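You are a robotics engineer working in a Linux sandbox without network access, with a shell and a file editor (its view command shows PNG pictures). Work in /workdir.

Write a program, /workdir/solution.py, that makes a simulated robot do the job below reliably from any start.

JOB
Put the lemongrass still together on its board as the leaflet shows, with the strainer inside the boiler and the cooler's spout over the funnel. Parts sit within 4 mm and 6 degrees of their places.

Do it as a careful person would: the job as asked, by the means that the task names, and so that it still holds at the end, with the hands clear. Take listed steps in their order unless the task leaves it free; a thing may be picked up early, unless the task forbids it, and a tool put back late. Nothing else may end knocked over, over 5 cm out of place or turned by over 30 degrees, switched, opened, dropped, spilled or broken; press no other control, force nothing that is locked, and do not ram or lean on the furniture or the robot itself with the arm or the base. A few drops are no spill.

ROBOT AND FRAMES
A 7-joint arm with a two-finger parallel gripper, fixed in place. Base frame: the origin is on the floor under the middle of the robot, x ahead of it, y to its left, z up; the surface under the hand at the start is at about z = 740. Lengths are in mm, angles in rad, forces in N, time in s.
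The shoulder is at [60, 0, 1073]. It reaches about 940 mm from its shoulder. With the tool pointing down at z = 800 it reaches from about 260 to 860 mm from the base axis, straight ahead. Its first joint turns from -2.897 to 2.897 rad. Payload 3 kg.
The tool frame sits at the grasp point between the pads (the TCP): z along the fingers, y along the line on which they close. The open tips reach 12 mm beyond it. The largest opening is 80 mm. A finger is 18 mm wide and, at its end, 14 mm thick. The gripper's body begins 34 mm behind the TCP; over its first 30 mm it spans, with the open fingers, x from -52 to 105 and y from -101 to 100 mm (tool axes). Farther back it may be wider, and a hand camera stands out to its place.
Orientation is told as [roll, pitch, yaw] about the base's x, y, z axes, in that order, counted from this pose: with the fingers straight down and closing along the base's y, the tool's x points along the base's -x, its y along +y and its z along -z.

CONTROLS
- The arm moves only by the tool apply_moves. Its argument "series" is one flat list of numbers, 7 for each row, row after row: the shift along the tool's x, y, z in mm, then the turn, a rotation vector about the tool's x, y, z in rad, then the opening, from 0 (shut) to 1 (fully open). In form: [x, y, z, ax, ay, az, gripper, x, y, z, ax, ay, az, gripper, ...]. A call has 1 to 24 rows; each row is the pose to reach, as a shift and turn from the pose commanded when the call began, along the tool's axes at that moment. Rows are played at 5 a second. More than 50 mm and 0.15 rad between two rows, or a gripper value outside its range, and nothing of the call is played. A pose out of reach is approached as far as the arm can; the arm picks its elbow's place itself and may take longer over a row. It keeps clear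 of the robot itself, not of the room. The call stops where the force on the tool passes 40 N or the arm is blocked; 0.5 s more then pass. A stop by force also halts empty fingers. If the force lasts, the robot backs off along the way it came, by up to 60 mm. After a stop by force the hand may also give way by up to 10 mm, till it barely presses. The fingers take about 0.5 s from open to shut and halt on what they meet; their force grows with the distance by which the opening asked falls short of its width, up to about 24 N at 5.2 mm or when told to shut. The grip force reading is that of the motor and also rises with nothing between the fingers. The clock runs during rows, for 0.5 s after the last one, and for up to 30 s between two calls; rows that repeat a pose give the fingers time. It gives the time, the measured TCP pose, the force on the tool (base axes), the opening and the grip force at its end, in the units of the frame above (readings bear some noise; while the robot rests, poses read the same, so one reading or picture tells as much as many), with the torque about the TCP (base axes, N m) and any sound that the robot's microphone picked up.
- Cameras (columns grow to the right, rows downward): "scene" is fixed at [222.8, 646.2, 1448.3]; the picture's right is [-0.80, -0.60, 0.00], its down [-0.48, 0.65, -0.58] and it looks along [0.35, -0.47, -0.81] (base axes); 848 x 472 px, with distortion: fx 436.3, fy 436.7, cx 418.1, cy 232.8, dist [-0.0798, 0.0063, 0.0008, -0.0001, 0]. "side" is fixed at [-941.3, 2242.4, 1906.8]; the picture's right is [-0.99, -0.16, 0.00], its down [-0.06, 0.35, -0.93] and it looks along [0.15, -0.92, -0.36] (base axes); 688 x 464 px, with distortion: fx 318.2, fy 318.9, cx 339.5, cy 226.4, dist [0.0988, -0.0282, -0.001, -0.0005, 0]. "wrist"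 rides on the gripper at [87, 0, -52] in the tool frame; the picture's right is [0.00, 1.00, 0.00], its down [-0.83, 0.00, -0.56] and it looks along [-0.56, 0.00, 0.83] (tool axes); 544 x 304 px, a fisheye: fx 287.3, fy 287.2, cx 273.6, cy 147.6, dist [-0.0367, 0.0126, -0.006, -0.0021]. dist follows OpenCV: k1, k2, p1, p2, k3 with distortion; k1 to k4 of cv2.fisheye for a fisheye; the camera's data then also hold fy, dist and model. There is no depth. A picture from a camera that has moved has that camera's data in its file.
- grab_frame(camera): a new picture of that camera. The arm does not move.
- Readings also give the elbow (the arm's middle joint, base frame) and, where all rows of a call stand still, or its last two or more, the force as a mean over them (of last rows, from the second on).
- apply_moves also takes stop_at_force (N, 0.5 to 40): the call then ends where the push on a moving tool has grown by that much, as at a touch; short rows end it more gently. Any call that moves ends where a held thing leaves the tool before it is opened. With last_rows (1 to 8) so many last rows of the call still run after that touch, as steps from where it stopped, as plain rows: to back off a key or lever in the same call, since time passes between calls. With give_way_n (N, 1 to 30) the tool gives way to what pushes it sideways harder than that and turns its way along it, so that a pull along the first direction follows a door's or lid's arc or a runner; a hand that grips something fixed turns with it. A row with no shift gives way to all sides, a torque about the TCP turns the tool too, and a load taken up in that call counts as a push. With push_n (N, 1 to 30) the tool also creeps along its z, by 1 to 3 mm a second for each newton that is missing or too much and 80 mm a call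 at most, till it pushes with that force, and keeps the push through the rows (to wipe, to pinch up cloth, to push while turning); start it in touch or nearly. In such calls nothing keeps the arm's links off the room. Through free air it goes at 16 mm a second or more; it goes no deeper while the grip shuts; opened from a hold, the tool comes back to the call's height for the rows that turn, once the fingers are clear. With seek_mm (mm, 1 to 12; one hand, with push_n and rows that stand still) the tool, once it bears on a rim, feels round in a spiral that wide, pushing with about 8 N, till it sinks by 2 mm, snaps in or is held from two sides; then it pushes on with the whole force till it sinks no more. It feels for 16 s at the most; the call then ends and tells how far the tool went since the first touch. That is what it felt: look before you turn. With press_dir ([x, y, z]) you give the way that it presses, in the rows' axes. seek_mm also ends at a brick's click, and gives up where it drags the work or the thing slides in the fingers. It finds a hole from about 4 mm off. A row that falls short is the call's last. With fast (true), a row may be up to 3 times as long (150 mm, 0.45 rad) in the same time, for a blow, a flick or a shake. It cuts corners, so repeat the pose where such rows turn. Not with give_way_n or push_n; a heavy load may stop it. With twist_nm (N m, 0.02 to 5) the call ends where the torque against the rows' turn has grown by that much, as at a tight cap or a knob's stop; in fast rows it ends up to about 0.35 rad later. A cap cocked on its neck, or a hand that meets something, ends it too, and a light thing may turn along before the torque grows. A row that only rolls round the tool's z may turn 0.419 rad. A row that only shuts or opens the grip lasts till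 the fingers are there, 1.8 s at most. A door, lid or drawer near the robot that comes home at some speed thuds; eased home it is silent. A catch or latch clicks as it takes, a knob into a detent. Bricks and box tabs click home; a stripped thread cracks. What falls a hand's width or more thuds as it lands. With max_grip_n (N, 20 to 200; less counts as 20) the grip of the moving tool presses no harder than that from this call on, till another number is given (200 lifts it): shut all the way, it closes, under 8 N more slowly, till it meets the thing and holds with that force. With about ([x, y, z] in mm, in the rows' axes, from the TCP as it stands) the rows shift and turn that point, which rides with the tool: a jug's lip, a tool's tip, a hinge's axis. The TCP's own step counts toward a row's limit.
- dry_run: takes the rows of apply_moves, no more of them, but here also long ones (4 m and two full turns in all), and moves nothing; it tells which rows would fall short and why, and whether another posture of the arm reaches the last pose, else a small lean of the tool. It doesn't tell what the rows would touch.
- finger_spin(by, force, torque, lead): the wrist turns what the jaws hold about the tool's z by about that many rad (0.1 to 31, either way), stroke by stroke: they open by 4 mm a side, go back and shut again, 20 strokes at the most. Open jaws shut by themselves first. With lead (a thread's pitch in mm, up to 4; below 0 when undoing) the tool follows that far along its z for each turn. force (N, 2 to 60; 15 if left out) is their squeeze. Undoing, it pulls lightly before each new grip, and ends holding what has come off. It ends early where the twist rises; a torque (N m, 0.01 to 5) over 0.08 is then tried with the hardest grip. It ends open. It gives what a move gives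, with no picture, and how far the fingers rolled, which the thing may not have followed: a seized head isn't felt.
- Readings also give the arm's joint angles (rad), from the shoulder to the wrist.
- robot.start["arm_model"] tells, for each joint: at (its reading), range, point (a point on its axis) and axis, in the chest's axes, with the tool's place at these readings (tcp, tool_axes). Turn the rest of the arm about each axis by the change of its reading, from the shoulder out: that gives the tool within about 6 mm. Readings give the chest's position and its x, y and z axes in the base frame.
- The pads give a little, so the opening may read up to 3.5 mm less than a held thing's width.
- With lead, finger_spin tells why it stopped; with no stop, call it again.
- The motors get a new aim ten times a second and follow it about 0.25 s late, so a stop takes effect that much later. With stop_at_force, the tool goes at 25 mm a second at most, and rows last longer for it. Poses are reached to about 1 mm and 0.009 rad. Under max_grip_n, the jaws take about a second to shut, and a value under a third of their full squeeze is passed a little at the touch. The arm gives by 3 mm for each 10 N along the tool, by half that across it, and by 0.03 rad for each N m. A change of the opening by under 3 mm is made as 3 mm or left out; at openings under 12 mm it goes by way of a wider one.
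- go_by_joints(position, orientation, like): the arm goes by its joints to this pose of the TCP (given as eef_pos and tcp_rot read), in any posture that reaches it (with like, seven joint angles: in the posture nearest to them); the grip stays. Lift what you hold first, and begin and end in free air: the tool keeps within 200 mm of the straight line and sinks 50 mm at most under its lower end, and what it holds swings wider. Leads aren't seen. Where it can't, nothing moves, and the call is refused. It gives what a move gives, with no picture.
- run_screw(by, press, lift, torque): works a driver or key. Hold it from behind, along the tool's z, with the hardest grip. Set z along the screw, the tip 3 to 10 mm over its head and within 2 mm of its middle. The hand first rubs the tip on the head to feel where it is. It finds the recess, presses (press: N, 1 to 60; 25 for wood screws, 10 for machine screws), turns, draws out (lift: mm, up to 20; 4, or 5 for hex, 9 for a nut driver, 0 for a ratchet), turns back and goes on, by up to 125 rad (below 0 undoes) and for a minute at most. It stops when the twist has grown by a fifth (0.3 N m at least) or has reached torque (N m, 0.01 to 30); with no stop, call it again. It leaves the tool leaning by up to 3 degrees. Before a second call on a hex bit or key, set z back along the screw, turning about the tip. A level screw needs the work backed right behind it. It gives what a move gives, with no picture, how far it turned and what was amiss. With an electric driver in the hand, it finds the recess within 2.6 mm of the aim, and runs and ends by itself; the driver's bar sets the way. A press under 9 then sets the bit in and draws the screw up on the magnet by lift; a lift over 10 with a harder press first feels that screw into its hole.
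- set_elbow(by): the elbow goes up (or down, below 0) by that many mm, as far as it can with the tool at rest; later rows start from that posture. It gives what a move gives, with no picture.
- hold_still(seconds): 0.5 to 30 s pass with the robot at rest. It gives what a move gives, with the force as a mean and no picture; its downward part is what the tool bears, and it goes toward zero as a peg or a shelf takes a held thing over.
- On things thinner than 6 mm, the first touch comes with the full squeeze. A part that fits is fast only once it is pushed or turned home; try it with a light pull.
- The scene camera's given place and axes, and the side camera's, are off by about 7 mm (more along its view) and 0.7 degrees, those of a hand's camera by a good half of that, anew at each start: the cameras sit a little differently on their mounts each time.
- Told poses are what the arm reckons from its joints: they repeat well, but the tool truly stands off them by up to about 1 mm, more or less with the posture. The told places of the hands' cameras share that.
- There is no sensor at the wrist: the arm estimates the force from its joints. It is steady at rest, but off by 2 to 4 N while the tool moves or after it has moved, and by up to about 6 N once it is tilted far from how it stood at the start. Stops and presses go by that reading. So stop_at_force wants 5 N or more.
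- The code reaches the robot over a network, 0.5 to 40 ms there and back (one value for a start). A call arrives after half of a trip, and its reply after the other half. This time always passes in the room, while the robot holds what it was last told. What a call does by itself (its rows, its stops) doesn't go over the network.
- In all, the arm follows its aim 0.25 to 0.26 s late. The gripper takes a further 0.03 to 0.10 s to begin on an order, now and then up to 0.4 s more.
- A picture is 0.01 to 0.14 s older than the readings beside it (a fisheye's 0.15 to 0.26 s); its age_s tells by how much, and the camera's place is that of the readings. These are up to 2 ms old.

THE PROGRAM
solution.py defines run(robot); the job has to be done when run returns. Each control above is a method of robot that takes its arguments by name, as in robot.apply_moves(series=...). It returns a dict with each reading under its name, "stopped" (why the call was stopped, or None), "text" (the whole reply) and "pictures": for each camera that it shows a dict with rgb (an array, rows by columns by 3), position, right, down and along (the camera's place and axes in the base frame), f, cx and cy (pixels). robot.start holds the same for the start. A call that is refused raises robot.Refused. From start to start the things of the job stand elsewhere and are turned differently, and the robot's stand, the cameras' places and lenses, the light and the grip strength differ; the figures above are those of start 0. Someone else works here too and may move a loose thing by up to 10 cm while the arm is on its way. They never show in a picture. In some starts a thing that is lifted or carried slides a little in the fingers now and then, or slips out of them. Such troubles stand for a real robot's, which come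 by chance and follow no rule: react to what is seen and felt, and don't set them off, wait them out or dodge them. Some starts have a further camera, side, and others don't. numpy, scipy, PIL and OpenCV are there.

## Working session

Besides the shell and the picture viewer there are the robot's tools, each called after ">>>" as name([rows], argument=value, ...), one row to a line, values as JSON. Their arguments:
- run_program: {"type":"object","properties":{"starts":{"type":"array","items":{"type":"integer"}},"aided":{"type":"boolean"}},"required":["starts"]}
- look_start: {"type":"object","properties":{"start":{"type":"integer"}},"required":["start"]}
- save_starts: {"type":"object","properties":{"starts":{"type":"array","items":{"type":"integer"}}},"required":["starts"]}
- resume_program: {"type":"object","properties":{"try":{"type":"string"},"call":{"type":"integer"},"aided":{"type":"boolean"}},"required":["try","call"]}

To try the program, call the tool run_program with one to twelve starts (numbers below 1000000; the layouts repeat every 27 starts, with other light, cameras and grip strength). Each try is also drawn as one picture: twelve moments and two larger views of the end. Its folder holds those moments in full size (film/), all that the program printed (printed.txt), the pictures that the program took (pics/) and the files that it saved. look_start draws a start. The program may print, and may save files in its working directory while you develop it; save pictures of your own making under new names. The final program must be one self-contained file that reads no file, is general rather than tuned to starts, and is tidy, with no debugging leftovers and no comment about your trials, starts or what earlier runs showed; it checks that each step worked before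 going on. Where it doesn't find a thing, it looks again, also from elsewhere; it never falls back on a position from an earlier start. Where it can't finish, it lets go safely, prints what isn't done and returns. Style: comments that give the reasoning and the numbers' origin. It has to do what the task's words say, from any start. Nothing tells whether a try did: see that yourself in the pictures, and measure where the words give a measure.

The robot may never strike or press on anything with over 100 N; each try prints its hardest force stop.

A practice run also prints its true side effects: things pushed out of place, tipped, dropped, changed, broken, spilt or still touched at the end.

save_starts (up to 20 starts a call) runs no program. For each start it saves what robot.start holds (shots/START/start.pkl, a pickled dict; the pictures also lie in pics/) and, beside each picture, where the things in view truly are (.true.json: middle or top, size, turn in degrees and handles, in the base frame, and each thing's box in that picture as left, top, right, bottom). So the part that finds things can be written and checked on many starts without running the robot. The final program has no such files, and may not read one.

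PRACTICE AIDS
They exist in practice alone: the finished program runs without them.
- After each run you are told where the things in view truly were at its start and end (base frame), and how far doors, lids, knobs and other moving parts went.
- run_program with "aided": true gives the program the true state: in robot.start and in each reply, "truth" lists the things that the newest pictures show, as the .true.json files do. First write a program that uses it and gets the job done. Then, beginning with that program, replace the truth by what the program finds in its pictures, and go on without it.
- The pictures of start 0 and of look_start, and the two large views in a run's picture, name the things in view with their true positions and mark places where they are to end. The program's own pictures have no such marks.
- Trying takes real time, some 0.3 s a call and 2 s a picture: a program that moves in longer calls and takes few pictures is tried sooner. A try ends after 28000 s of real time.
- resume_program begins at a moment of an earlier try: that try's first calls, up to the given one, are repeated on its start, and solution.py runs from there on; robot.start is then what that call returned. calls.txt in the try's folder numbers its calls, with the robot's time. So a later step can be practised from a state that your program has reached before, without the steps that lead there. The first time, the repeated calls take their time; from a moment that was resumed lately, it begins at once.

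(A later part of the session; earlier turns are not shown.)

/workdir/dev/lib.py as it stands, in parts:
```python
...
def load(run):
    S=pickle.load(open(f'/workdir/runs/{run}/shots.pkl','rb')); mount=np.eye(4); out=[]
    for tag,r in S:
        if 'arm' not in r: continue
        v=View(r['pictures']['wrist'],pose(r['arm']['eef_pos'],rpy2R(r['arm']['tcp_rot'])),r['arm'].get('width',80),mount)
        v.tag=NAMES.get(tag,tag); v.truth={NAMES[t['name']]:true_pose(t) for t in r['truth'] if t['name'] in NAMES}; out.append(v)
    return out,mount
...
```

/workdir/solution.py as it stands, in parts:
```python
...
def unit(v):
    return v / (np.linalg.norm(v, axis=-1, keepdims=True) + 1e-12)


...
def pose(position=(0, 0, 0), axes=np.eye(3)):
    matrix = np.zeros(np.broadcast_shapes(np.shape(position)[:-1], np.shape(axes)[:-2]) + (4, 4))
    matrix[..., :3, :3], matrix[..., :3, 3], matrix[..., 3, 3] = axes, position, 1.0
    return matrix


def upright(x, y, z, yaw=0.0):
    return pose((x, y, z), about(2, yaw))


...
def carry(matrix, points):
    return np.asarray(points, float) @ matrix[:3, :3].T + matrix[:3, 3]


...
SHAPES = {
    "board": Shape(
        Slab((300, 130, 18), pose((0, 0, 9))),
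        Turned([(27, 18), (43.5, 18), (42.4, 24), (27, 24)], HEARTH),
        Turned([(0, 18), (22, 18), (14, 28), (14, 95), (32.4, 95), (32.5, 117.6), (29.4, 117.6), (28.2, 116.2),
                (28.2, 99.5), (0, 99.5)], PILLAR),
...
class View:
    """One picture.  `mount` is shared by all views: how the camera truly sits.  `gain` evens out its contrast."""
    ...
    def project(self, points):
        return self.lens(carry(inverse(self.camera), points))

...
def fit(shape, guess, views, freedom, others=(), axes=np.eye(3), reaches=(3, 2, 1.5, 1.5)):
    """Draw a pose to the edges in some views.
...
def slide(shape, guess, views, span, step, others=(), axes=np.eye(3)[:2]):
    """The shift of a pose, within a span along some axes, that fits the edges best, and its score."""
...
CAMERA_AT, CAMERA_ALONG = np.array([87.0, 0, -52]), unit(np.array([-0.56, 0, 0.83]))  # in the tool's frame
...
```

View /workdir/dev/final_ends.png

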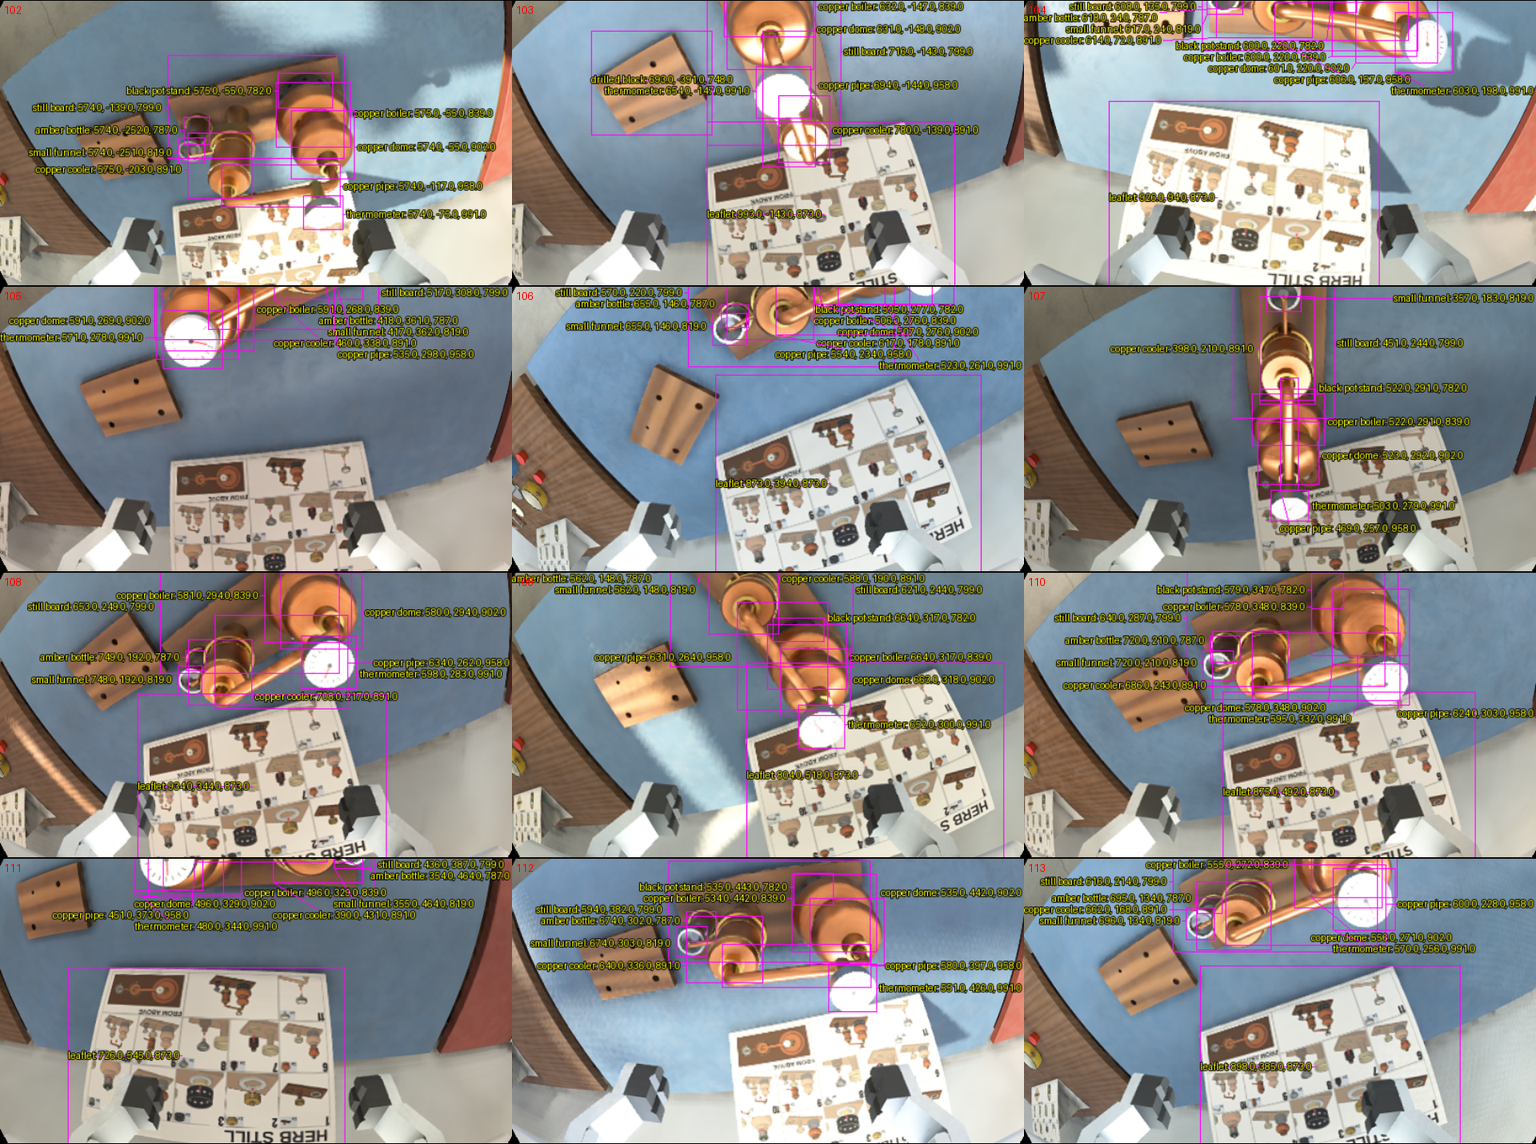

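```bash
cd /workdir && sed -n 1,3p runs/039_start113/calls.txt | cut -c1-200; sed -n 60,100p runs/039_start113/calls.txt | cut -c1-110; cat runs/039_start113/pics/$(ls runs/039_start113/pics | grep json | sed -n 40p) | head -c 700
```

```text
1 1.9 s apply_moves
2 6.8 s apply_moves
3 6.8 s grab_frame
60 164.6 s apply_moves
61 164.6 s grab_frame
62 165.8 s apply_moves
63 165.8 s grab_frame
64 167.2 s apply_moves
65 168.9 s apply_moves
66 171.2 s apply_moves
67 171.2 s grab_frame
68 172.6 s apply_moves
69 172.6 s grab_frame
70 182.0 s apply_moves
71 183.1 s apply_moves
72 183.1 s grab_frame
73 184.5 s apply_moves
74 186.2 s apply_moves
75 188.4 s apply_moves
76 189.8 s apply_moves
77 190.9 s apply_moves
78 192.4 s apply_moves
79 192.4 s grab_frame
80 197.9 s apply_moves
81 197.9 s grab_frame
82 199.1 s apply_moves
83 199.2 s grab_frame
84 200.6 s apply_moves
85 202.1 s apply_moves
86 204.6 s apply_moves
87 204.6 s grab_frame
88 206.0 s apply_moves
89 206.0 s grab_frame
90 209.3 s apply_moves
91 209.3 s grab_frame
92 210.6 s apply_moves
93 215.1 s apply_moves
94 217.6 s apply_moves
95 218.9 s apply_moves
96 220.1 s apply_moves
97 221.6 s apply_moves
98 221.6 s grab_frame
99 225.7 s apply_moves
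100 225.8 s grab_frame
{"position": [638.3, 251.9, 949.8], "right": [-0.2439, -0.9698, 0.0005], "down": [-0.8034, 0.2023, 0.56], "along": [-0.5433, 0.1362, -0.8284], "f": 287.3, "cx": 273.6, "cy": 147.6, "fy": 287.2, "dist": [-0.0367, 0.0126, -0.006, -0.0021], "model": "fisheye", "age_s": 0.184}
```

```bash
cd /workdir && sed -n 1,75p src/40_vision.py
```

```text
# ----------------------------------------------------------------------------
# Pictures of the wrist camera, and fitting shapes to their edges.
# ----------------------------------------------------------------------------

def sample(image, pixels):
    """The image's values at any array of (column, row) places."""
    flat = pixels.reshape(-1, 2).astype(np.float32)
    padded = np.resize(flat, (-(-len(flat) // 512) or 1, 512, 2)) if len(flat) else np.zeros((1, 1, 2), np.float32)
    values = cv2.remap(image, padded, None, cv2.INTER_LINEAR)
    return values.reshape(-1, *image.shape[2:])[:len(flat)].reshape(*pixels.shape[:-1], *image.shape[2:])


class View:
    """One picture.  `mount` is shared by all views: how the camera truly sits.  `gain` evens out its contrast."""

    def __init__(self, picture, tool, opening, mount, gain=1.0, load=()):
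        self.rgb = picture["rgb"].astype(np.float32)
        left, _, right = np.linalg.svd(np.array([picture[k] for k in ("right", "down", "along")]).T)
        self.told = pose(picture["position"], left @ right)
        self.focal = np.array([picture["f"], picture["fy"]])
        self.centre = np.array([picture["cx"], picture["cy"]])
        self.bend = np.append(np.array(picture["dist"])[::-1], 1.0)
        self.tool, self.mount, self.gain, self.load = tool, mount, gain, list(load)
        self.free = self.unobstructed(opening)

    @property
    def camera(self):
        return self.told @ self.mount

    def lens(self, local):
        """Pixels of points in the camera's frame (OpenCV's fisheye model)."""
        across = np.hypot(local[..., 0], local[..., 1]) + 1e-9
        angle = np.arctan2(across, local[..., 2])
        reach = angle * np.polyval(self.bend, np.minimum(angle, 1.2) ** 2)
        return local[..., :2] * (reach / across)[..., None] * self.focal + self.centre

    def project(self, points):
        return self.lens(carry(inverse(self.camera), points))

    def rays(self, pixels):
        """Directions in the base frame in which some pixels look."""
        flat = (pixels - self.centre) / self.focal
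        angle = reach = np.linalg.norm(flat, axis=1, keepdims=True) + 1e-9
        for _ in range(5):
            angle = reach / np.polyval(self.bend, angle ** 2)
        return np.hstack([flat / reach * np.sin(angle), np.cos(angle)]) @ self.camera[:3, :3].T

    def unobstructed(self, opening):
        """1 where the picture shows the room, 0 on the fingers and the dark corners."""
        rows, columns = self.rgb.shape[:2]
        free = np.zeros((rows, columns), np.uint8)
        cv2.circle(free, tuple(int(c) for c in self.centre), int(self.focal[0] * 1.0), 1, -1)
        for side in (-1, 1):
            for near, far in zip(FINGER, FINGER[1:]):
                corners = [(x * half, side * (opening / 2 + y), z)
                           for z, half, *ys in (near, far) for x in (-1, 1) for y in ys]
                hull = cv2.convexHull(self.project(carry(self.tool, corners)).astype(np.int32))
                cv2.fillConvexPoly(free, hull, 0)
        return cv2.erode(free, np.ones((7, 7), np.uint8), borderValue=0).astype(np.float32)

    def slopes(self):
        """By how much each colour changes from pixel to pixel, along rows and along columns."""
        smooth = cv2.GaussianBlur(self.rgb * self.gain, (0, 0), 0.7)
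        return np.array([cv2.Sobel(smooth, cv2.CV_32F, k, 1 - k) / 8 for k in (1, 0)])

    def grain(self):
        """Per pixel, the doubled direction of the edge there, of length up to 1."""
        dx, dy = self.slopes()
        xx, yy, xy = (dx * dx).sum(-1), (dy * dy).sum(-1), (dx * dy).sum(-1)
        return np.dstack([xx - yy, 2 * xy]) * (self.free / (xx + yy + 8.0 ** 2))[..., None]

    def tints(self):
        """Per pixel: blue against red, green against both, and brightness, all as logarithms."""
```

```bash
cd /workdir && cat > dev/final_hidden.py <<'EOF'
import sys, glob, json, io, contextlib
sys.path.insert(0,'/workdir'); sys.path.insert(0,'/workdir/dev')
from solution import *
from PIL import Image, ImageDraw
with contextlib.redirect_stdout(io.StringIO()):
    from final_check import R
starts=[102,107,108,109,110,111,113]
S=215
m=Image.new('RGB',(len(starts)*S,2*S))
for k,s in enumerate(starts):
    b=R[s][0]; board=upright(b[0],b[1],740,np.radians(b[2]))
    for row,(name,z) in enumerate((('lamp',18),('strainer',99))):
        place=board@pose((-85,0,z)); mid=carry(place,(0,0,25 if name=='lamp' else 42)); best=(0,)
        for f in sorted(glob.glob(f'/workdir/runs/039_start{s}/pics/*_wrist.json')):
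            d=json.load(open(f)); v=mid-np.array(d['position'])
            if not 135<np.linalg.norm(v)<215 or unit(v)@np.array(d['along'])<0.93: continue
            d['rgb']=np.array(Image.open(f[:-4]+'png').convert('RGB'))
            cam=np.array([d['right'],d['down'],d['along']]).T
            rel=np.array([[0,1,0],[-0.83,0,-0.56],[-0.56,0,0.83]]).T
            ax=cam@rel.T; tool=pose(np.array(d['position'])-ax@CAMERA_AT,ax)
            view=View(d,tool,80,np.eye(4))
            others=[(SHAPES['boiler'],board@pose((-85,0,59)))] if name=='strainer' else []
            p,sc=fit(SHAPES[name],slide(SHAPES[name],place,[view],8,1,others)[0],[view],[1,1,1,0,0,0],others)
            if sc>best[0]: best=(sc,f,view)
        sc,f,view=best; u,v=view.project(mid[None])[0]
        c=Image.open(f[:-4]+'png').convert('RGB').crop((int(u-100),int(v-100),int(u+100),int(v+100))).resize((S,S),Image.LANCZOS)
        ImageDraw.Draw(c).text((3,3),f'{s} {name} {f.split("/")[-1][:3]}',fill=(255,255,0)); m.paste(c,(k*S,row*S))
m.save('/workdir/dev/final_hidden.png')
EOF
python3 dev/final_hidden.py 2>&1 | tail -5
```

```text
(no output)
```

View /workdir/dev/final_hidden.png

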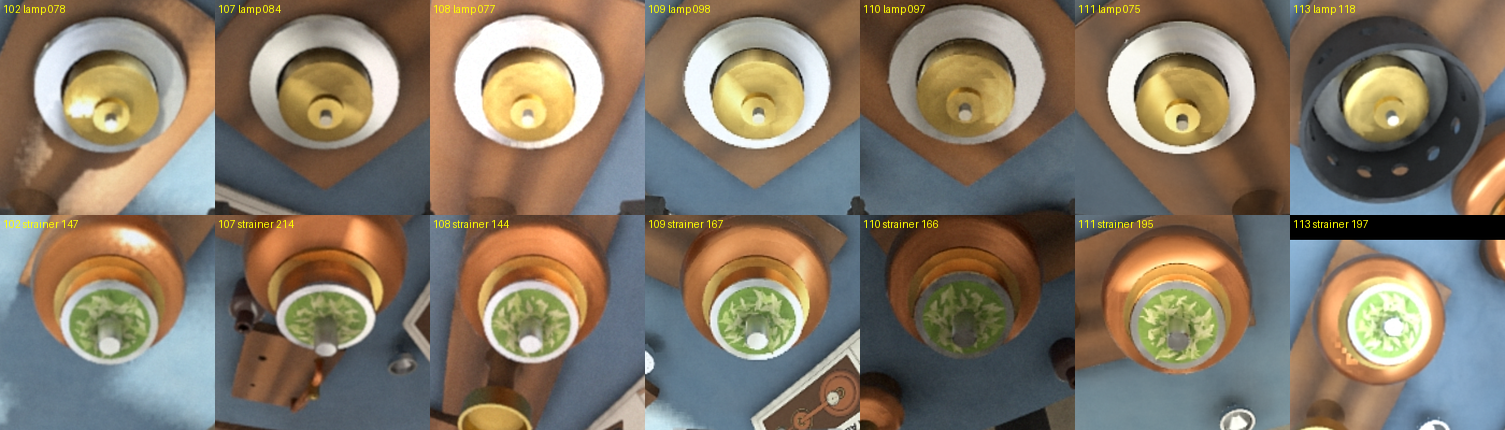

